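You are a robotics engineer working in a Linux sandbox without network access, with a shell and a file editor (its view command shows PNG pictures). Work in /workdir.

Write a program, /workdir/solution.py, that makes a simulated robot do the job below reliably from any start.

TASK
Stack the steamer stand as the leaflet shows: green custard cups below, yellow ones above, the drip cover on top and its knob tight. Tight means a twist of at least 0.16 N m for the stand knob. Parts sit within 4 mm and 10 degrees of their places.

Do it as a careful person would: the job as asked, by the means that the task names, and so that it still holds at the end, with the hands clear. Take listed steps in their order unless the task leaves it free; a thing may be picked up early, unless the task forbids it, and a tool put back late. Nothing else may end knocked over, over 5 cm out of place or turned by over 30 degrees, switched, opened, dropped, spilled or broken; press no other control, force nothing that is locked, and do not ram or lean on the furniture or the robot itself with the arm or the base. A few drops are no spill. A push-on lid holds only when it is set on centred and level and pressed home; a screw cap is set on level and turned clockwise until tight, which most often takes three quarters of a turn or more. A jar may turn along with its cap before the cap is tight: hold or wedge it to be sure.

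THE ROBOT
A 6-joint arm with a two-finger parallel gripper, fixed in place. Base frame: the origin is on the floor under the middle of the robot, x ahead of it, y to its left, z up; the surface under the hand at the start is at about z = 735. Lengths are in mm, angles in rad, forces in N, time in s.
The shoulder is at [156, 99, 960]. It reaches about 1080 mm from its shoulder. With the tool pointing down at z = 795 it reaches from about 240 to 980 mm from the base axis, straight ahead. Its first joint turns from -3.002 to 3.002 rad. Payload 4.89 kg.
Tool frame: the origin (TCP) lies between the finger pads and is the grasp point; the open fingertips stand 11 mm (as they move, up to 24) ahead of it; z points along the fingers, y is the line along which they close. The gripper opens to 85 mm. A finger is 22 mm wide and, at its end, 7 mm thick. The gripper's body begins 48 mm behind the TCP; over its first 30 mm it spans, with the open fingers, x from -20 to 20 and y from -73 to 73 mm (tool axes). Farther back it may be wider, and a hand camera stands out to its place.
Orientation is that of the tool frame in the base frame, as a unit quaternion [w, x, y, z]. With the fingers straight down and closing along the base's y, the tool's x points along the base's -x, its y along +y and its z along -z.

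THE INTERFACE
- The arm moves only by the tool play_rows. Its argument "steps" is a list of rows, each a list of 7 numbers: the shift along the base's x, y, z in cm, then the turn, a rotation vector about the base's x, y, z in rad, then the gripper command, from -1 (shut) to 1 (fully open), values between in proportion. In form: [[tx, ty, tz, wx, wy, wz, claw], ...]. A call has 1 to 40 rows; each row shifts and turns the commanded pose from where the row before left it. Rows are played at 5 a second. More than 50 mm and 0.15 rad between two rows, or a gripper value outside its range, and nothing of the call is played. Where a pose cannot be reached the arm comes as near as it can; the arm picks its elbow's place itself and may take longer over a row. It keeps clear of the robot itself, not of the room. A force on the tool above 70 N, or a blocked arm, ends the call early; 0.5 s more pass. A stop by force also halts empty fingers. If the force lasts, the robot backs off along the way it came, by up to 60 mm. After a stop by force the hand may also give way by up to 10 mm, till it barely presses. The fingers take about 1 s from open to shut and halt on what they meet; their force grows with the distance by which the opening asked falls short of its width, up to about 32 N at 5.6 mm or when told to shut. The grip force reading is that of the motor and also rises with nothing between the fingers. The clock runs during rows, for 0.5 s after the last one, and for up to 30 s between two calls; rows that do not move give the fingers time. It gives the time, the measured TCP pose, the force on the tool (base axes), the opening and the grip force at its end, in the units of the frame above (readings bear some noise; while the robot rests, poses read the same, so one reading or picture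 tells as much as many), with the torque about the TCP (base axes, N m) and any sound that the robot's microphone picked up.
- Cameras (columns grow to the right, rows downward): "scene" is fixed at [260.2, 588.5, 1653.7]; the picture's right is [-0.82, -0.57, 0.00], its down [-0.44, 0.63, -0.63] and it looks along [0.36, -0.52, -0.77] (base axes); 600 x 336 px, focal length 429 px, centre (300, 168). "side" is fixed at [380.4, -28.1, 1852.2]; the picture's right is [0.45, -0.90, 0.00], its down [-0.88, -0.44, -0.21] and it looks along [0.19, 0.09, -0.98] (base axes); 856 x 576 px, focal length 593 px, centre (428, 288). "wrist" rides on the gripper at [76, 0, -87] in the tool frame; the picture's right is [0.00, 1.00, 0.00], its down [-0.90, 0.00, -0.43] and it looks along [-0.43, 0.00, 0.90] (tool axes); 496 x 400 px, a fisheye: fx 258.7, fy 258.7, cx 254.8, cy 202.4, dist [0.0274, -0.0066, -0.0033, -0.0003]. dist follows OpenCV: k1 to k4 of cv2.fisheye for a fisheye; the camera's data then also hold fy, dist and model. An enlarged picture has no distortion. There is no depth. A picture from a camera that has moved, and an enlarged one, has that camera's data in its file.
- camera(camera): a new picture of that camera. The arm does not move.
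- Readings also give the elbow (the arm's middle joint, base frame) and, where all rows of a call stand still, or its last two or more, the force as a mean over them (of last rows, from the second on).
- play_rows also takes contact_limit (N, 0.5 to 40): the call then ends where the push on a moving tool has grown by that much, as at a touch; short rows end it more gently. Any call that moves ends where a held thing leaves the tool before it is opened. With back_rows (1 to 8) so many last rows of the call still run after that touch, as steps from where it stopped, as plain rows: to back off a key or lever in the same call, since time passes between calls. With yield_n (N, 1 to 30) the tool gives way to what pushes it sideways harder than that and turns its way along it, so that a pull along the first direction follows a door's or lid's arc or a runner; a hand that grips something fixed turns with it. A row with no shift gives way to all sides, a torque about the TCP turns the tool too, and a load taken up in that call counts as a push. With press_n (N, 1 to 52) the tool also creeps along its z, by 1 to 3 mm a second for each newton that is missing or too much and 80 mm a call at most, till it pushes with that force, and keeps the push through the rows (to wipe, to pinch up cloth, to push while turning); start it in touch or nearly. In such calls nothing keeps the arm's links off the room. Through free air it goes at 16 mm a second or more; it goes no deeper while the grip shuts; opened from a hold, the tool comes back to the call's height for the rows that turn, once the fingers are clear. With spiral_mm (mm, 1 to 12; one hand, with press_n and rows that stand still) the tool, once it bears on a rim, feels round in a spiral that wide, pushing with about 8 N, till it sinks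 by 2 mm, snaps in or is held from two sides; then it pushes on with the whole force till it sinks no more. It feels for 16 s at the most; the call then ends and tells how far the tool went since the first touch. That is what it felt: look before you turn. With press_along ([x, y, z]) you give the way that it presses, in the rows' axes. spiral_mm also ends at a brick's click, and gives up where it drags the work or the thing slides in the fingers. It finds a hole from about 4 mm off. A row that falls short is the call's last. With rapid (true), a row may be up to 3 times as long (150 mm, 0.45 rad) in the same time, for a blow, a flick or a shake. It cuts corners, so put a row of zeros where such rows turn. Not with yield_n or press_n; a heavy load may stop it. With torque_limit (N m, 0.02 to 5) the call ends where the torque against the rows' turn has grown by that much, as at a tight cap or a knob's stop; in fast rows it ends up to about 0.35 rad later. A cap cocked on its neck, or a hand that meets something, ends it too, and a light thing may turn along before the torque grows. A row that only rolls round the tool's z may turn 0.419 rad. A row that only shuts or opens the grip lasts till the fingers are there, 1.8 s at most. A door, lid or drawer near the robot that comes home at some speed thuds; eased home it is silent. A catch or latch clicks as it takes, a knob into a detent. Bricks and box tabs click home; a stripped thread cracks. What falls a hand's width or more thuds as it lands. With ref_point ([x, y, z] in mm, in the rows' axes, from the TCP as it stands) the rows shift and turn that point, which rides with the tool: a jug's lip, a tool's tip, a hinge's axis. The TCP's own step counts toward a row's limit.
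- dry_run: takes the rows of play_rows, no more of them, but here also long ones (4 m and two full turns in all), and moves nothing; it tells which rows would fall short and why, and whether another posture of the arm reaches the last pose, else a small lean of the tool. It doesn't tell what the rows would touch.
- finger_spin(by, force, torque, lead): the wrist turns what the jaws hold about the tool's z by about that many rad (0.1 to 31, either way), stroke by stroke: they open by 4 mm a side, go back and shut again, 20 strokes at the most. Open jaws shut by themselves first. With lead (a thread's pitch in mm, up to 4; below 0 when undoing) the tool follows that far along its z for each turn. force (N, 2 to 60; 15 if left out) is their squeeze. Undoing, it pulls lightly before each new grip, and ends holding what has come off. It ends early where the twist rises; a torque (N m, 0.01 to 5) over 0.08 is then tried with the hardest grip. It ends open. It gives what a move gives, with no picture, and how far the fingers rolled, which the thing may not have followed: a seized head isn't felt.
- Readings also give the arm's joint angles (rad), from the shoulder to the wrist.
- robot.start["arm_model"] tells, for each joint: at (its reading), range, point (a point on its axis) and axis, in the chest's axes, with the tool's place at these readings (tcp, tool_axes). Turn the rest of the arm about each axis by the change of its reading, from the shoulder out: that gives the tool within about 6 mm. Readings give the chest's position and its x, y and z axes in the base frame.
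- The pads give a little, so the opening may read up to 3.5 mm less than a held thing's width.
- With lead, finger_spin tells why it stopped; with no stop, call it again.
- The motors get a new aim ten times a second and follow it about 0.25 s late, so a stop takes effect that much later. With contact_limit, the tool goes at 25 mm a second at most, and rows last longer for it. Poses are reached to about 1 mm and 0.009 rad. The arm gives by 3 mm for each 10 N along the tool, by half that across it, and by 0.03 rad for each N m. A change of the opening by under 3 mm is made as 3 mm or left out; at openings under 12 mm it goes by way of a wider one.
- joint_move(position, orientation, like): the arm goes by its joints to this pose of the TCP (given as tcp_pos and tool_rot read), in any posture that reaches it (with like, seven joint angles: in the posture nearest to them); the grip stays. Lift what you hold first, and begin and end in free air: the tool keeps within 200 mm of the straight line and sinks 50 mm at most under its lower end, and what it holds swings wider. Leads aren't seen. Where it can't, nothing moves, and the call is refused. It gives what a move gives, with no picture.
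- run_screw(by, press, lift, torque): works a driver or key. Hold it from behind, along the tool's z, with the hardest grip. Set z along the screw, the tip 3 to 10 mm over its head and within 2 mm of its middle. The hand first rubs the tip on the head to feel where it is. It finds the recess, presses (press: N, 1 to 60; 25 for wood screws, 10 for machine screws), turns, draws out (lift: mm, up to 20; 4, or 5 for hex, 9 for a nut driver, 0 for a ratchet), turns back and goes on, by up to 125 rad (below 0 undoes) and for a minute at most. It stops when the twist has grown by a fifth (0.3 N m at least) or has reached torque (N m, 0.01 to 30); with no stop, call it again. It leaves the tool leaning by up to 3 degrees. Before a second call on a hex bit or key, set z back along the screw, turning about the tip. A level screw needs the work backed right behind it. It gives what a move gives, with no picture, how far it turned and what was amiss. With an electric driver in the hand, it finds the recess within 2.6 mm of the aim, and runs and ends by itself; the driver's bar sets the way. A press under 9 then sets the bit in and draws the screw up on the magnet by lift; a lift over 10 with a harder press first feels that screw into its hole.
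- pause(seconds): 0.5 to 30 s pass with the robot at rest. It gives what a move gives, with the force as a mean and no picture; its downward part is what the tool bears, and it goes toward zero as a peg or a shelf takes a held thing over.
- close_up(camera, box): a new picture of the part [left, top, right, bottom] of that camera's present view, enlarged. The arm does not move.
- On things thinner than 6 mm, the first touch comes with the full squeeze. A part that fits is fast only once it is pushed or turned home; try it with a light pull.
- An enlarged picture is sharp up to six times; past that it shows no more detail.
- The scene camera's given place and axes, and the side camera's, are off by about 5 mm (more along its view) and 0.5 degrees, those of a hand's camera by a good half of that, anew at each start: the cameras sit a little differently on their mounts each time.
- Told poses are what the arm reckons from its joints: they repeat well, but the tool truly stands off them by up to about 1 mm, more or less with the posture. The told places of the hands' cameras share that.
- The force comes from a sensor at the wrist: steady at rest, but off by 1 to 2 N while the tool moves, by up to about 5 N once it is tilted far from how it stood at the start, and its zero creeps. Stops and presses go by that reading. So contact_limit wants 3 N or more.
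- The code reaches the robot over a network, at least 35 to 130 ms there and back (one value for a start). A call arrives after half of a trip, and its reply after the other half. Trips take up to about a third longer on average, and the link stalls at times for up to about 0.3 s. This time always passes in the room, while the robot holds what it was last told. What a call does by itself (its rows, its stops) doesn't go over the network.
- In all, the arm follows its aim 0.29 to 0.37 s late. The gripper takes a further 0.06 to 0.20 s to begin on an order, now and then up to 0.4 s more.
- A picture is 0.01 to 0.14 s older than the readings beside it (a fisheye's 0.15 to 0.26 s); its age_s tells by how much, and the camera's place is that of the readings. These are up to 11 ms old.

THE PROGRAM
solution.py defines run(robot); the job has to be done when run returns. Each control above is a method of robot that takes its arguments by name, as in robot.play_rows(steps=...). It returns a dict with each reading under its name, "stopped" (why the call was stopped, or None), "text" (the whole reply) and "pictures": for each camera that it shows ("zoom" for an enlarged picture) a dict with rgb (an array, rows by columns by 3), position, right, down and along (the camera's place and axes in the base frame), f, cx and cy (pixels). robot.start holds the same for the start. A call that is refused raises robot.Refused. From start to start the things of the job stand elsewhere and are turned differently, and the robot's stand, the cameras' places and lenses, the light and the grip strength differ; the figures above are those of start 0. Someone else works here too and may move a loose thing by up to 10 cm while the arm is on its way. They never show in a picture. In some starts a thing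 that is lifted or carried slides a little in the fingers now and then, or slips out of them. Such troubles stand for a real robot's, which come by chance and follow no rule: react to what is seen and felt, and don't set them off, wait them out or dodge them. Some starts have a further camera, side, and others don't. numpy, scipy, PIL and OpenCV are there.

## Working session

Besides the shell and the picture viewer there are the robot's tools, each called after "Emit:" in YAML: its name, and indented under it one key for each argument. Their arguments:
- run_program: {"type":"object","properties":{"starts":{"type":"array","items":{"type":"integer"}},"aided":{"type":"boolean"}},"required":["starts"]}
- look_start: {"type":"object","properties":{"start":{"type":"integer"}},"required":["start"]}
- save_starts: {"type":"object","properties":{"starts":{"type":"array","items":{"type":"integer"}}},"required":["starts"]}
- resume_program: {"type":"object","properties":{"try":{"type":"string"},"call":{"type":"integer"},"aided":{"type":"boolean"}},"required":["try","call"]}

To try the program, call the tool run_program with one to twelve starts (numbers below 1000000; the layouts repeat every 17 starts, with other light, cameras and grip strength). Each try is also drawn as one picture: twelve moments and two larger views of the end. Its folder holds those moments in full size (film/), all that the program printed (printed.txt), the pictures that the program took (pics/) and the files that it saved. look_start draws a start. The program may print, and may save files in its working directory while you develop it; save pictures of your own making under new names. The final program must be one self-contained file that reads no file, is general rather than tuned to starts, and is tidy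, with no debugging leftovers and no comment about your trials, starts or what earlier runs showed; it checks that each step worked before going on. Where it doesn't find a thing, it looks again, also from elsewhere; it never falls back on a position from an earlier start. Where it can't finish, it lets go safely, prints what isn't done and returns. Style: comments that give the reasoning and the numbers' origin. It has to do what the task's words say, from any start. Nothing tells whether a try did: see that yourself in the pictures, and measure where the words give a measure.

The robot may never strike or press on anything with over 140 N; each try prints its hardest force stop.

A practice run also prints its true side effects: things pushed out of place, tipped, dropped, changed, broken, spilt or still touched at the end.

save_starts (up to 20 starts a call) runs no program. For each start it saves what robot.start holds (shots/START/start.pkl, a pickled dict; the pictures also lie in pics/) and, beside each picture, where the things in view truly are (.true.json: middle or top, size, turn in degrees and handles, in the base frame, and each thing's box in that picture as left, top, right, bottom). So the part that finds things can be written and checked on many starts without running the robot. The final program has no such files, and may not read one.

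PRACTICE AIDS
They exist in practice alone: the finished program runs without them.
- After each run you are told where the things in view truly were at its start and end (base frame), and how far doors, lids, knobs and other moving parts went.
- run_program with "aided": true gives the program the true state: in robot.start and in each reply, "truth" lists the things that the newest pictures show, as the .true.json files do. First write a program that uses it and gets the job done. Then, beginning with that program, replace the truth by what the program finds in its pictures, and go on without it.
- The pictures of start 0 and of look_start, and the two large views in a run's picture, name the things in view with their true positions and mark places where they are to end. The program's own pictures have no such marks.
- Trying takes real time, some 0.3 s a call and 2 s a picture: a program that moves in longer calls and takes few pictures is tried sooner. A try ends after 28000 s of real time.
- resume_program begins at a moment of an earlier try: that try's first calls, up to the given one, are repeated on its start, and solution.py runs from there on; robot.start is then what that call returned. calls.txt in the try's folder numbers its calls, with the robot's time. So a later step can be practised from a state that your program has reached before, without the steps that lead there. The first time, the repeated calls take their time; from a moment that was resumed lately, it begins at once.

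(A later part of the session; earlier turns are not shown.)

```bash
cd /workdir && sed -n 1,330p src/e_job.py
```

```text
# ---------------------------------------------------------------------------- the job

SQUEEZE = 8.0   # asking this much under a part's width gives the full grip, about 32 N
SLACK = 14.0    # and this much over it lets the fingers pass beside the part
HOVER = 55.0    # fingertips this high over the table clear every loose part by 25 mm
OVER_POST = POST_TOP + 20       # height of a held part's underside over the stand
OVER_STAND = OVER_POST + 35     # and that of the empty hand
OVER_ALL = LEAFLET_HEIGHT + 65
PUSHED = 110.0  # someone else may move a thing by 100 mm
SWING = 2.65    # the wrist turns from so far on one side to so far on the other, to screw
LEANS = (-0.9, 0.7)  # beyond these, the plug or the camera comes within 18 mm of the table
RIGHTING = 1.39      # leaves a lying part 10 degrees from upright; 31 would tip the knob back
TIGHT = 0.25    # N m: the 0.16 that are asked, and room for the sensor's noise and drift


class Job:
    def __init__(self, robot):
        self.arm, self.world = Arm(robot), World()
        self.eye = Eye(self.arm)
        self.troubles = (Trouble, robot.Refused)
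        self.held = None   # (kind, pose in the tool frame)
        self.aim = None    # the pose on the stand where that part is to end
        self.deck = None   # (kind, pose) of the stand's topmost disc, as last measured
        scene = robot.start["pictures"]["scene"]
        along = np.array(scene["along"])
        self.ahead = self.arm.azimuth(
            scene["position"] + along * (self.world.table - scene["position"][2]) / along[2])

    # ------------------------------------------------------------------------ getting about

    def body(self, opening=None):
        """Points of the hand and of what it holds, in the tool frame."""
        points = hand_points(self.arm.opening if opening is None else opening)
        if self.held:
            points = np.vstack([points, apply(self.held[1], part_points(self.held[0]))])
        return points

    def gap(self, pose, body, but=None):
        """Room between the robot and all else at a pose of the hand; below 0 if out of reach."""
        links = self.arm.links(pose)
        if links is None:
            return -1.0
        thickness = 58  # of the forearm and the wrist's housings, from their axes
        return min(self.world.gaps(apply(pose, body), but).min(),
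                   self.world.gaps(links).min() - thickness,
                   links[:, 2].min() - self.world.table - thickness)

    def route(self, goal, widest, height):
        """A way to the goal that swings round within a radius, at a height or over it; or None."""
        arm, world, body = self.arm, self.world, self.body()
        ends = np.array([arm.to_polar(pose) for pose in (arm.pose, arm.pose, goal, goal)])
        ends[1:3, 0], ends[1:3, 2] = ends[1:3, 0].clip(0, widest), height
        places = [ends[0]]
        for a, b in zip(ends, ends[1:]):  # checked every 28 mm and every 0.2 rad
            count = (abs(b - a) / (28, min(0.2, 28 / max(a[0], b[0])), 40, 0.2, 0.2)).max()
            places += list(np.linspace(a, b, 1 + int(np.ceil(count - 0.01)))[1:])
        poses = [arm.from_polar(*place) for place in places]
        # Where it gets tight, the hand goes over the stand's height: early, and on a ramp.
        top = max([world.table + POST_TOP] + [pose[2, 3] + kind.height
                                              for kind, pose in world.on_stand()]) + 20
        needs = np.array([0 if self.gap(pose, body) > 18 else top - (body @ pose[2, :3]).min()
                          for pose in poses])
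        steps = abs(np.subtract.outer(*[np.arange(len(poses))] * 2))
        needs = (needs - 30 * (steps - 1).clip(0)).max(1)
        poses = [raised(pose, max(0, need - pose[2, 3])) for pose, need in zip(poses, needs)]
        return poses + [goal] if all(self.gap(pose, body) > 3 for pose in poses) else None

    def travel(self, goal):
        """A load goes gently and low, where it has the shortest fall; the empty hand goes high."""
        height = (min if self.held else max)(self.arm.pose[2, 3], goal[2, 3])
        for widest, least in ((np.inf, 0), (800, 0), (720, 0), (620, 0), (620, OVER_ALL)):
            poses = self.route(goal, widest, max(height, self.world.table + least))
            if poses:
                return self.arm.move(*poses, stride=20 if self.held else 45)
        raise Trouble("there is no free way")

    def pose_for(self, xy, z, yaw):
        """The hand's pose, at this yaw, that has the held part upright, z over the table."""
        tool = inverse(self.held[1])
        return upright(xy, self.world.table + z, yaw - yaw_of(tool)) @ tool

    def over(self, xy, yaw):
        """The hand's pose over a place on the stand, clear of the post."""
        if self.held:
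            return self.pose_for(xy, OVER_POST, yaw)
        return hand_pose(xy, self.world.table + OVER_STAND, yaw)

    # ------------------------------------------------------------------------ looking round

    def survey(self, shift=0.0):
        """Wide pictures from over the leaflet's height, round where the scene camera aims."""
        near = [(500, a, 0.0) for a in (-0.6, 0, 0.6)]
        far = [(700, a, 0.3) for a in (0.72, 0.24, -0.24, -0.72)]
        side = 1 if self.arm.azimuth(self.arm.pose[:2, 3]) < self.ahead else -1
        for radius, angle, lean in near + far:
            self.travel(self.arm.from_polar(radius + 100 * shift, self.ahead + side * (angle + shift),
                                            self.world.table + OVER_ALL, 0.2, lean))
            self.world.take_in(self.eye.wide())

    def view_of(self, xy):
        """A wide picture from over a place, or from as near to it as the hand safely gets."""
        arm = self.arm
        for height, short in product((OVER_STAND, OVER_ALL), (30, 90, 150, 210, 270)):
            pose = arm.from_polar(max(apart(xy, arm.centre) - short, 360), arm.azimuth(xy),
                                  self.world.table + height, 0.2, short / 600 - 0.05)
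            if self.gap(pose, self.body()) > 25:
                self.travel(pose)
                return self.eye.wide()
        raise Trouble("there is no place to look from")

    def find(self, kind):
        """A loose part of this kind that has just been seen from close by.

        If none is where it was, the table is surveyed anew, from other places each time;
        then those that look alike and haven't been seen in a close-up come into question."""
        world = self.world
        for shift in (None, 0.0, 0.3, -0.3):
            known = [part for part in world.loose if part.kind is kind]
            if shift is not None:
                self.survey(shift)
                known = ([part for part in world.loose if part.kind is kind]
                         or [p for p in world.loose if p.kind is LOOK_ALIKE.get(kind) and not p.sure])
            here = self.arm.pose[:2, 3]
            for part in sorted(known, key=lambda p: (p.failures, apart(p.xy, here))):
                world.take_in(self.view_of(part.xy))
                fresh = [p for p in world.loose if p.kind is part.kind and p.seen is world.newest
                         and p.failures <= part.failures and apart(p.xy, part.xy) < PUSHED]
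                if fresh:
                    return min(fresh, key=lambda p: apart(p.xy, part.xy))
        raise Trouble(f"no {kind.name} is in sight")

    # ------------------------------------------------------------------------ getting ready

    def map_table(self):
        world = self.world
        self.survey()
        world.leaflet = find_leaflet(world.xs, world.ys, world.wood, world.seen, world.table)
        foot = self.find(FOOT)
        world.loose.remove(foot)
        world.stand = upright(foot.xy, world.table)
        self.deck = (FOOT, world.stand)

    def touch_table(self):
        arm, world = self.arm, self.world
        arm.grip(22)
        for xy in world.free_spots(GREEN, arm):
            above = hand_pose(xy, world.table + HOVER + tips_ahead(22), arm.azimuth(xy))
            if min(self.gap(pose, self.body()) for pose in (above, raised(above, -HOVER))) < 15:
                continue
            self.travel(above)
            touched = not arm.feel(raised(above, -HOVER - 20), limit=4, stride=2.5)
            height = arm.pose[2, 3] - tips_ahead(arm.opening)
            arm.move(above)
            if touched and abs(height - world.table) < 12:  # else a part lay there
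                world.table = world.stand[2, 3] = height
                return arm.grip(85)
        raise Trouble("the table isn't where it should be")

    def calibrate(self):
        """Measure how the camera sits, on a tier seen with three turns and from two heights."""
        arm, world = self.arm, self.world
        part = self.find(TIER)
        part.failures += 1
        tier, shots = upright(part.xy, world.table, part.yaw), []
        for height, twist in ((205, -2.1), (205, 0), (205, 2.1), (110, 1.0), (110, 0), (110, -1.0)):
            pose = hand_pose(part.xy, world.table + height, arm.bearing(part.xy) + twist)
            if len(shots) < 4 and self.gap(pose, self.body()) > 20:
                self.travel(pose)
                view = self.eye.close_up(apply(tier, part_points(TIER)), 18)
                fit = fit_pose(view, TIER, tier, (8, 8, 4, 0.01, 0.01, 0.1), 14)
                if fit.good(0.7):
                    shots.append((view, fit))
        if len(shots) >= 3:
            mount, error = solve_mount(shots, world.table)
            if error < 0.35:  # sound pictures agree to 0.2 mm
                self.eye.mount, part.failures = self.eye.mount @ mount, 0
                return
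        raise Trouble("the pictures of the tier don't agree")

    # ------------------------------------------------------------------------ the stand

    @property
    def post(self):
        return self.world.stand[:2, 3]

    def stand_view(self, kind, pose, margin):
        """A close-up of a part on the stand; what rises above it, or is held, is hidden."""
        view = self.eye.close_up(apply(pose, part_points(kind)), margin)
        for other, place in self.world.on_stand():
            above = other not in DISCS and place[2, 3] + other.height > pose[2, 3] + 10
            if kind is not KNOB and (other is POST or kind in DISCS and above):
                view.hide_part(other, place, 2)
        if self.held:
            view.hide_part(self.held[0], view.tool @ self.held[1], 4)
        return view

    def fit_deck(self, kind, pose):
        tilt = 0.002 if kind is FOOT else 0.04  # the others rock on the post
        return fit_pose(self.stand_view(kind, pose, 14), kind, pose,
                        (4, 4, 1, tilt, tilt, 0.06 * (kind is TIER)), 8)

    def take_deck(self, kind, pose):
        """The post stands in the hub of the topmost disc."""
        self.deck, hub = (kind, pose), apply(pose, (0, 0, 9))
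        play = 1.2 if kind is COVER else 0  # of its round bore on the post
        if apart(hub, self.post) > play:
            self.world.stand = upright(hub, self.world.table, yaw_of(self.world.stand))

    def lose_stand(self):
        self.world.doubt = PUSHED
        raise Trouble("the stand isn't where it was")

    def locate_stand(self):
        fit = self.fit_deck(*self.deck)
        if not fit.good():
            self.lose_stand()
        self.take_deck(self.deck[0], fit.pose)

    def find_stand(self):
        """Look for the stand round its last place, by its topmost disc's rim, and measure it."""
        world, (kind, old) = self.world, self.deck
        xs, ys, plan = plan_under(self.view_of(self.post), old[2, 3] + kind.solids[0][1][1])
        x, y = np.meshgrid(xs - old[0, 3], ys - old[1, 3])
        score = rim_score(plan, kind.radius) * (np.hypot(x, y) < PUSHED + 20)
        if score.max() > 0.2:  # cups hide much of a rim
            shift = pose_of((x.flat[score.argmax()], y.flat[score.argmax()], 0))
            world.stand, self.deck = shift @ world.stand, (kind, shift @ old)
        world.doubt = 0.0
        self.travel(self.over(self.post, self.arm.azimuth(self.post)))
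        self.locate_stand()
        if kind is FOOT:  # from then on, the first tier tells the square post's turn
            view = self.eye.close_up(apply(world.stand, ring(6, SHOULDER - 8, 8)), 4)
            fit = fit_post(view, world.stand)
            if not fit.good(0.6):
                raise Trouble("the post's faces can't be made out")
            world.stand = upright(self.post, world.table, yaw_of(fit.pose))

    def glance_at_stand(self):
        """A held disc hides what lies below it: see from beside the stand that it hasn't moved."""
        arm, body = self.arm, self.body()
        poses = [self.over(self.post, arm.bearing(self.post) + twist) @ pose_of((-90, 150 * side, 0))
                 for twist, side in product(np.arange(-2.4, 2.5, 0.4), (-1, 1))]
        poses.sort(key=lambda pose: apart(pose[:2, 3], arm.pose[:2, 3])
                   + 100 * abs(arm.to_polar(pose)[3] - 0.2))
        self.travel(next((p for p in poses if self.gap(p, body) > 20), poses[0]))
        fit = self.fit_deck(*self.deck)
        if not fit.good() or apart(fit.pose[:2, 3], self.deck[1][:2, 3]) > 2.5:
            self.lose_stand()

    # ------------------------------------------------------------------------ picking up

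    def standing_grasps(self, kind, pose):
        """Each as (cost, pose of the fingertips, lean for setting the part down again).
        The hand leans outward only for a part beyond its plumb reach."""
        xy = pose[:2, 3]
        for lean, twist in product((0, 0.3, 0.45, 0.6), 0.2 + np.arange(-11, 11) * 0.26):
            if not lean or abs(twist) < 1:
                z = pose[2, 3] + kind.tips + FINGER_HALF * np.sin(lean)  # no corner is too low
                yield (2 * abs(twist - 0.2) + (8 + 5 * lean) * (lean > 0),
                       hand_pose(xy, z, self.arm.bearing(xy) + twist, lean), lean)

    def fallen_grasps(self, kind, pose):
        """The same for a part that doesn't stand. The fingers close across its axis, and the
        hand goes from one lean to the other, which turns it by RIGHTING toward upright:
        from its side it then drops onto its foot, from its head onto its side. Where there
        is no room for that, it is only carried to a better place."""
        tilt, top = tilt_of(pose), np.arctan2(pose[1, 2], pose[0, 2])
        if kind in DISCS:  # it leans on something; the fingers go along its axis
            for sense in (-1, 1):
                x, y, z = apply(pose, (0, 0, kind.tips))
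                yield 0, hand_pose((x, y), z, top + np.pi * (sense < 0), -sense * tilt), 0
            return
        ways = 16 if tilt > 2.9 else 2 if kind in (SHORT, LONG) else 1  # spacers have two tops
        x, y, z = apply(pose, (0, 0, kind.waist))
        for way, sense, turn, lean in product(range(ways), (-1, 1), (min(tilt, RIGHTING), 0),
                                              np.linspace(*LEANS, 9)):
            yaw, later = top + 2 * np.pi * way / ways + np.pi * (sense < 0), lean + sense * turn
            tips = hand_pose((x, y), z, yaw, lean)
            # The fingertips reach past the axis as far as the table allows, now and later.
            points, depth = apply(inverse(tips) @ pose, part_points(kind)), 6
            for angle in (lean, later):
                below = -apply(hand_pose((0, 0), 0, 0, angle), points)[:, 2].min()
                depth = min(depth, (below - 2.5 - FINGER_HALF * abs(np.sin(angle))) / np.cos(angle))
            if depth > 0 and LEANS[0] <= later <= LEANS[1]:
                yield 10 * (turn == 0) + abs(lean) + (6 - depth) / 2, backed(tips, -depth), later

    def plan_grasp(self, part, pose):
        """The roomiest grasp, the pose to come from, and the lean for setting the part down."""
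        kind, best, choice = part.kind, -np.inf, None
        body = self.body(kind.width + SLACK)
        grasps = self.standing_grasps if tilt_of(pose) < 0.1 else self.fallen_grasps
        for cost, tips, later in sorted(grasps(kind, pose), key=lambda grasp: grasp[0]):
            if 14 - cost <= best:
                break
            grasp = backed(tips, tips_ahead(kind.width))
            way = [backed(grasp, back / np.cos(lean_of(grasp))) for back in (0, HOVER / 2, HOVER)]
            gap = min([14] + [self.gap(place, body, part) for place in way])
            if gap > 1.5 and gap - cost > best and self.arm.links(raised(way[-1], 125)) is not None:
                best, choice = gap - cost, (grasp, way[-1], later)
        if choice is None:
            raise Trouble(f"the hand can't get at the {kind.name}")
        return choice

    def measure(self, part, rough):
        """The exact pose of a loose part, and whether it stands on the table as it should.
        This also settles its kind."""
        view = self.eye.close_up(apply(rough, part_points(part.kind)), 16)
        kinds = [kind for kind in (part.kind, LOOK_ALIKE.get(part.kind)) if kind]
        for fitter, kind in product((fit_standing, fit_fallen), kinds):
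            fit = fitter(view, kind, rough)
            # A cup's wall, a third of its outline, may mirror the table and show no edge.
            if fit.good(0.7) if kind not in CUPS else fit.good() and cup_kind(view, fit.pose) is kind:
                part.kind, part.sure = kind, True
                part.xy = apply(fit.pose, (0, 0, kind.height / 2))[:2]
                return fit.pose, fitter is fit_standing
        raise Trouble(f"the {part.kind.name} isn't as it was seen")

    def still_there(self, kind, pose):
        view = self.eye.close_up(apply(pose, part_points(kind)), 10)
        fit = fit_pose(view, kind, pose, (3, 3, 0.7, 0, 0, 0), 5)
        return fit.good(0.35) and apart(fit.pose[:2, 3], pose[:2, 3]) < 2

    def pick_up(self, kind):
        """Lift a part. Tells the lean to set it down with, or None if it's fit to be stacked."""
        arm, world = self.arm, self.world
        part = self.find(kind)
        part.failures += 1
        rough = upright(part.xy, world.table, part.yaw)
```

```bash
cd /workdir && sed -n 331,610p src/e_job.py; cat dev/tail.py
```

```text
        grasp, hover, later = self.plan_grasp(part, rough)
        arm.grip(part.kind.width + SLACK)
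        self.travel(hover)
        pose, stands = self.measure(part, rough)
        if part.kind is not kind:
            part.failures = 0
            raise Trouble(f"that is a {part.kind.name}, not a {kind.name}")
        if stands:
            grasp, hover = (pose_of(pose[:3, 3] - rough[:3, 3]) @ place for place in (grasp, hover))
        else:
            grasp, hover, later = self.plan_grasp(part, pose)
            self.travel(hover)
        arm.move(backed(hover, -20))
        arm.feel(grasp, stride=5)
        if np.linalg.norm((arm.pose - grasp)[:3, 3]) > 3 or not self.still_there(kind, pose):
            arm.move(hover)
            raise Trouble(f"the {kind.name} isn't between the fingers")
        arm.grip(kind.width - SQUEEZE)
        if not self.grips(kind):
            arm.grip(kind.width + SLACK)
            arm.move(hover)
            raise Trouble(f"the fingers missed the {kind.name}")
        held = inverse(arm.pose) @ pose
        held[1, 3] -= apply(held, (0, 0, kind.waist))[1]  # the fingers have centred it
        world.loose.remove(part)
        self.held = (kind, held)
        arm.move(raised(grasp, HOVER), stride=14)
        self.check_hold()
        return None if stands and not later else later

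    def grips(self, kind):
        return abs(self.arm.opening - kind.width) < 3.5  # so much the pads may give

    def check_hold(self):
        """See how far the part has slid down between the pads."""
        kind, held = self.held
        if not self.grips(kind):
            raise Trouble(f"the {kind.name} has slipped out")
        view = self.eye.close_up(apply(self.arm.pose @ held, part_points(kind)), 10)
        fit = fit_pose(view, kind, view.tool @ held, (0.4, 0.3, 5, 0, 0, 0), 8, view.tool)
        if not fit.good(0.3):  # the fingers hide a cup's clearest edges
            raise Trouble(f"the {kind.name} sits badly in the fingers")
        held[2, 3] = (inverse(view.tool) @ fit.pose)[2, 3]

    def let_go(self):
        self.held = None
        self.arm.grip(self.arm.opening + SLACK)

    def set_aside(self, lean):
        """Put the held part down on a free place of the table, with the hand at this lean."""
        arm, world, (kind, held) = self.arm, self.world, self.held
        body, self.aim = self.body(kind.width + SLACK), None
        for xy in world.free_spots(kind, arm):
            for twist in sorted(0.2 + np.arange(-5, 6) * 0.5, key=abs):
                pose = hand_pose(xy, 0, arm.bearing(xy) + twist, lean)
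                pose = rested(kind, pose @ held, xy, world.table) @ pose
                above, away = raised(pose, HOVER), backed(pose, HOVER / np.cos(lean))
                if all(self.gap(place, body) > 6 for place in (pose, above, away)):
                    self.travel(above)
                    arm.move(raised(pose, 20))
                    arm.feel(raised(pose, -8), limit=4)
                    world.loose.append(Part(kind, xy, yaw_of(pose @ held), sure=True))
                    self.let_go()
                    return arm.move(away, stride=20)
        raise Trouble("there is no free place on the table")

    def fetch(self, kind):
        """Take a part plumb; if it is too far away or has fallen over, that is mended first."""
        for _ in range(6):
            lean = self.pick_up(kind)
            if lean is None:
                return
            self.set_aside(lean)
        raise Trouble(f"the {kind.name} doesn't stand up")

    # ------------------------------------------------------------------------ setting

    def underside(self):
        return (self.arm.pose @ self.held[1])[2, 3] - self.world.table

    def hover_over_post(self, seat, yaw):
        if self.held[0] in DISCS:
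            self.glance_at_stand()
            self.travel(self.over(self.post, yaw))
        else:
            self.travel(self.over(self.post, yaw))
            self.locate_stand()
        self.aim = upright((0, 0), seat)
        self.check_hold()
        self.arm.move(self.pose_for(self.post, POST_TOP + 4, yaw))

    def thread(self, seat):
        """Put the held part over the post and lower it as far as the palm allows."""
        arm, (kind, held) = self.arm, self.held
        yaw = arm.azimuth(self.post)
        if kind is TIER:
            yaw += wrap(yaw_of(self.world.stand) + yaw_of(inverse(held)) - yaw, np.pi / 2)
        self.hover_over_post(seat, yaw)
        lowest = max(seat - 0.5, POST_TOP + 2.5 - PALM - held[2, 3])
        # The shoulder's bevel centres the part with a little push. A square bore that is
        # turned by more than its play of 0.07 rad stays there, and other turns are tried.
        for turn in (0, 0, 0.07, -0.07, 0.14, -0.14):
            if turn:
                arm.move(self.pose_for(self.post, SHOULDER + 4, yaw + turn))
            arm.feel(self.pose_for(self.post, lowest, yaw + turn), limit=7)
            if abs(self.underside() - SHOULDER) > 7:
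                break
        if self.underside() > SHOULDER - 7:
            arm.move(self.over(self.post, yaw + turn))
            self.lose_stand()
        for _ in range(3):  # it may rub on the way down
            if self.underside() > lowest + 2:
                arm.feel(self.pose_for(self.post, lowest, yaw + turn), limit=7)
        self.aim = upright((0, 0), seat, turn)
        self.let_go()
        arm.move(self.over(self.post, yaw + turn), stride=20)

    def set_cup(self, seat):
        """Hang the held cup in a free hole, with the fingers across and the camera outside."""
        arm, world, (kind, _) = self.arm, self.world, self.held

        def holes():
            return apply(self.deck[1] @ pose_of(turn=(0, 0, np.pi / 4)), ring(HOLE_CIRCLE, 3, 4))

        def twist(hole):
            return wrap(np.arctan2(*(self.post - hole[:2])[::-1]) - arm.bearing(hole))

        # Where the wrist runs out, the fingers stand askew, so that hole is filled first;
        # then the one opposite, as a lopsided tier tilts on the post.
        cups = [pose[:2, 3] for other, pose in world.on_stand() if other is kind]
        index = max(range(4), key=lambda i: (min([apart(holes()[i], cup) for cup in cups] + [99]) // 30,
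                                             abs(twist(holes()[i]))))
        yaw = arm.bearing(holes()[index]) + np.clip(twist(holes()[index]), -arm.TWIST, arm.TWIST)
        self.travel(self.over(holes()[index], yaw))
        self.locate_stand()
        hole = holes()[index]
        plate = hole[2] - world.table
        self.aim = inverse(world.stand) @ upright(hole, world.table + seat)
        self.check_hold()
        arm.move(self.over(hole, yaw), self.pose_for(hole, plate + 12, yaw), stride=25)
        seated = self.pose_for(hole, plate - CUP_SHOULDER, yaw)
        lowest = world.table + POST_TOP + 1.5 - WIDE
        arm.feel(raised(seated, max(0, lowest - seated[2, 3])))
        self.check_hold()
        if self.underside() > plate - 2:
            arm.move(self.over(hole, yaw))
            raise Trouble(f"the {kind.name} doesn't go into its hole")
        self.let_go()
        arm.move(self.over(hole, yaw), stride=25)

    def start_knob(self, seat):
        """Set the knob on the stub and give it most of a turn, so that it stays there."""
        arm = self.arm
        yaw = arm.bearing(self.post) + SWING
        self.hover_over_post(seat, yaw)
        touched = not arm.feel(self.pose_for(self.post, seat - 8, yaw), limit=4)
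        if not touched or self.underside() > POST_TOP + 3:
            arm.move(self.over(self.post, yaw))
            self.lose_stand()
        arm.roll(-SWING, press_n=8, torque_limit=0.15)
        self.let_go()
        arm.move(self.over(self.post, yaw_of(arm.pose)))

    def sits(self, kind, within=3.5):
        """Whether a part that has been let go is seen where it was to end."""
        if kind in DISCS:
            pose = self.world.stand @ self.aim
            fit = self.fit_deck(kind, pose)
        else:
            self.locate_stand()
            pose = self.world.stand @ self.aim
            if kind in CUPS:  # it tilts with its tier
                deck = self.deck[1]
                pose = deck @ pose_of((*apply(inverse(deck), pose[:3, 3])[:2], 3 - CUP_SHOULDER))
            fit = fit_pose(self.stand_view(kind, pose, 8), kind, pose, (1, 1, 2, 0, 0, 0), 5)
        if not fit.good(0.5) or np.linalg.norm(fit.pose[:3, 3] - pose[:3, 3]) > within:
            return False
        if kind in DISCS:
            self.take_deck(kind, fit.pose)
        return True

    def step(self, kind, seat):
        """Fetch a part and set it, unless the last attempt has left it in its place after all."""
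        if self.aim is not None:
            xy = (self.world.stand @ self.aim)[:2, 3]
            self.travel(self.over(xy, self.arm.bearing(xy) + 0.8))
        if self.aim is None or not self.sits(kind):
            self.aim = None
            self.fetch(kind)
            (self.set_cup if kind in CUPS else self.start_knob if kind is KNOB else self.thread)(seat)
            if not self.sits(kind):
                raise Trouble(f"the {kind.name} isn't seen in its place")
        self.world.stack.append((kind, self.aim))
        self.aim = None

    # ------------------------------------------------------------------------ the knob

    def draw_tight(self, idle):
        """Turn on in small steps, which don't overshoot, and read the twist at rest.

        It grows by about 0.4 N m a rad. The press keeps the foot from turning along."""
        arm, twists = self.arm, [0.0]
        for _ in range(16):
            arm.play([np.r_[0, 0, 0, 0.07 * arm.pose[:3, 2]]] + [np.zeros(6)] * 3, press_n=10)
            twists.append(arm.reading["moment"][2] - idle)
            if np.mean(twists[-2:]) > TIGHT:
                return True
        return False

    def tighten(self):
        """Screw the knob down stroke by stroke; a stroke moves it by just under 1 mm."""
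        arm, world = self.arm, self.world
        yaw = arm.bearing(self.post) + SWING
        self.travel(self.over(self.post, yaw))
        self.locate_stand()
        grasp = hand_pose(self.post, world.table + KNOB_SEAT + KNOB.tips + 2 + tips_ahead(KNOB.width), yaw)
        snug = tight = False
        for _ in range(16):
            arm.grip(KNOB.width + SLACK)
            arm.roll(SWING)
            if not arm.feel(grasp, stride=5):
                raise Trouble("a finger met something beside the knob")
            idle = arm.reading["moment"][2]
            arm.grip(KNOB.width - SQUEEZE)
            if not self.grips(KNOB):
                raise Trouble("the fingers missed the knob")
            tight = snug and self.draw_tight(idle)
            if tight:
                break
            snug = not arm.roll(-SWING, press_n=8, torque_limit=0.15)
        self.let_go()
        arm.move(self.over(self.post, yaw_of(arm.pose)))
        self.aim = upright((0, 0), KNOB_SEAT)
        if not (tight and self.sits(KNOB, within=2.5)):
            raise Trouble("the knob isn't tight on the cover")

    # ------------------------------------------------------------------------ troubles

    def empty_hand(self):
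        if self.held and self.grips(self.held[0]):
            self.set_aside(lean_of(self.arm.pose))
        elif self.held or self.grips(KNOB):
            self.let_go()

    def insist(self, action, *arguments):
        """After a trouble: empty the hand, look what has changed there, and try again."""
        for attempt in range(6):
            try:
                if attempt:
                    place = self.arm.pose[:2, 3]
                    self.empty_hand()
                    if self.world.doubt:
                        self.find_stand()
                    self.world.take_in(self.view_of(place))
                return action(*arguments)
            except self.troubles as trouble:
                reason = str(trouble)
                print(f"Beginning the step anew, as {reason}.")
        raise Trouble(reason)

    def withdraw(self):
        arm = self.arm
        with suppress(*self.troubles):
            self.empty_hand()
            self.travel(arm.from_polar(450, arm.azimuth(arm.pose[:2, 3]), self.world.table + OVER_ALL, 0.2))


def run(robot):
    job = Job(robot)
    try:
        for action in (job.map_table, job.touch_table, job.calibrate, job.find_stand):
            job.insist(action)
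        for kind, seat in STEPS:
            job.insist(job.step, kind, seat)
        job.insist(job.tighten)
        print("The stand is stacked and its knob is tight.")
    except Trouble as trouble:
        left = [f"setting the {kind.name}" for kind, _ in STEPS[len(job.world.stack):]]
        print(f"Gave up, as {trouble}. Not done:", ", ".join(left + ["tightening the knob."]))
    job.withdraw()


# ======== development logging (not part of the final program) ========
import pickle as _pk, time as _tm, sys as _sys, traceback as _tb
_LOG = open('log.txt', 'w'); _N = [0, 0]; _T0 = _tm.time(); _JOB = [None]; _TRUTH = [None]
def _log(*a):
    print(*a, file=_LOG); _LOG.flush()
def _f(x, n=1): return np.round(np.asarray(x, float), n).tolist()
class _Proxy:
    def __init__(s, r): s.r = r; s.start = r.start; s.Refused = r.Refused
    def __getattr__(s, name):
        def call(**k):
            t = _tm.time(); r = getattr(s.r, name)(**k); _N[0] += 1
            if 'tcp_pos' in r:
                extra = [l for l in r['text'].split('\n') if not any(l.startswith(p) for p in ('time_s', 'tcp_pos', 'tool_rot', 'ft_force', 'moment', 'opening', 'finger_force', 'joint angles', 'elbow', 'chest', 'mean force', 'truth', 'joints allow'))]
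                _log('  #%d' % _N[0], name, len(k.get('steps', [])), {a: b for a, b in k.items() if a != 'steps'} or '', 't=%.0f' % r['time_s'], r['tcp_pos'], 'F', r['ft_force'], 'M', r['moment'], 'op', r['opening'], r['finger_force'], 'j6', r['joint angles'][-1], '(%.0fs)' % (_tm.time() - t), ' | '.join(extra)[:300])
            else:
                _N[1] += 1; p = list(r['pictures'].values())[0]
                _pk.dump(dict(pic=dict(p), truth=r.get('truth'), opening=_JOB[0].arm.opening, mount=_JOB[0].eye.mount, gains=_JOB[0].eye.gains, told=_JOB[0].eye.told, held=_JOB[0].held and (_JOB[0].held[0].name, _JOB[0].held[1])), open('p%03d.pkl' % _N[0], 'wb'))
                _log('  #%d' % _N[0], name, k)
            if r.get('truth'): _TRUTH[0] = r['truth']
            return r
        return call
def _tr(kind, pose):
    if not _TRUTH[0]: return ''
    t = min(_TRUTH[0], key=lambda t: np.linalg.norm(apply(pose, (0, 0, kind.height / 2)) - t['centre']))
    return 'TRUE %s %s yaw %s tilt %s z %s' % (t['name'][:12], t['centre'], t['yaw'], t['tilt'], t['foot_top_z'])
_fit_pose = fit_pose
def fit_pose(view, kind, start, *a, **k):
    f = _fit_pose(view, kind, start, *a, **k)
    if _sys._getframe(1).f_code.co_name in ('<listcomp>', 'fit_post', 'fit_fallen'): return f
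    return _note(view, kind, start, f, _sys._getframe(1).f_code.co_name)
_fit_fallen = fit_fallen
def fit_fallen(view, kind, rough): return _note(view, kind, rough, _fit_fallen(view, kind, rough), 'FALLEN')
def _note(view, kind, start, f, who):
    d = view.tool[:3, :3].T @ (f.pose[:3, 3] - start[:3, 3])
    _log('    fit', who, kind.name, 'q=%.2f n=%d' % (f.quality, len(f.points)), _f(f.pose[:3, 3] if who != 'FALLEN' else apply(f.pose, (0, 0, kind.height / 2))), 'yaw %.1f tilt %.1f' % (np.degrees(yaw_of(f.pose)), np.degrees(tilt_of(f.pose))), 'd_tool', _f(d), _f(np.degrees(view.tool[:3, :3].T @ turn_between(start, f.pose))), _tr(kind, f.pose))
    o = view.rgb[..., ::-1].clip(0, 255).astype(np.uint8).copy(); o[view.hidden > 0] = o[view.hidden > 0] // 4 * 3 + np.uint8([50, 0, 50])
    for p in view.project(apply(f.pose, f.points)) if len(f.points) else []: cv2.circle(o, tuple(np.round(p * 8).astype(int)), 12, (255, 0, 0), -1, cv2.LINE_AA, 3)
    cv2.imwrite('f%03d.jpg' % _N[0], o)
    return f
def _wrap(cls, name, show=None):
    fn = getattr(cls, name) if cls else globals()[name]
    def w(*a, **k):
        if cls and not show: _log('>', name, *[getattr(x, 'name', None) or getattr(getattr(x, 'kind', None), 'name', None) or (_f(x) if np.size(x) < 4 else '') for x in a[1:] if not callable(x)])
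        try: r = fn(*a, **k)
        except Trouble as e:
            if not getattr(e, 'logged', 0): _log('!! TROUBLE in', name, e); e.logged = 1
            raise
        if show: _log('    =', name, show(a, r))
        return r
    setattr(cls, name, w) if cls else globals().__setitem__(name, w)
for _n in [n for n in vars(Job) if callable(getattr(Job, n)) and n != 'post' and n not in ('__init__', 'body', 'gap', 'route', 'travel', 'pose_for', 'over', 'stand_view', 'underside', 'grips', 'take_deck', 'standing_grasps', 'fallen_grasps', 'insist', 'fit_deck', 'empty_hand')]: _wrap(Job, _n)
_wrap(Job, 'plan_grasp', lambda a, r: (_f(a[0].arm.to_polar(r[0]), 2), 'later', _f(r[2], 2)))
_wrap(Job, 'travel', lambda a, r: _f(a[0].arm.to_polar(a[1]), 2))
_wrap(World, 'take_in', lambda a, r: '%d: ' % len(a[0].loose) + ' '.join('%s%s(%.0f,%.0f)' % ('*' * (p.seen is a[0].newest), ''.join(w[0] for w in p.kind.name.split()), *p.xy) for p in sorted(a[0].loose, key=lambda p: p.kind.name)))
_wrap(None, 'find_leaflet', lambda a, r: None if r is None else (_f(r[:3, 3]), round(np.degrees(yaw_of(r)))))
_wrap(None, 'solve_mount', lambda a, r: (_f(r[0][:3, 3], 2), _f(r[1], 2), 'table', a[1]))
_wrap(None, 'fit_post', lambda a, r: ('q=%.2f' % r.quality, _f(r.pose[:3, 3] - a[1][:3, 3]), 'yaw %.1f' % np.degrees(yaw_of(r.pose)), _tr(FOOT, a[1])))
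_init = Job.__init__
def _ini(s, robot): _init(s, robot); _JOB[0] = s
Job.__init__ = _ini
_step = Job.step
def _stp(s, *a):
    _log('== STEP', len(s.world.stack), 'call', _N[0], 'real %.0f' % (_tm.time() - _T0))
    _pk.dump(dict(mount=s.eye.mount, gains=s.eye.gains, told=s.eye.told, table=s.world.table, stand=s.world.stand), open('state%03d.pkl' % _N[0], 'wb'))
    return _step(s, *a)
Job.step = _stp
_run = run
def run(robot):
    try: _run(_Proxy(robot))
    except Exception:
        _log(_tb.format_exc()); print(_tb.format_exc()[-400:])
    _log('END real %.0f' % (_tm.time() - _T0))
```

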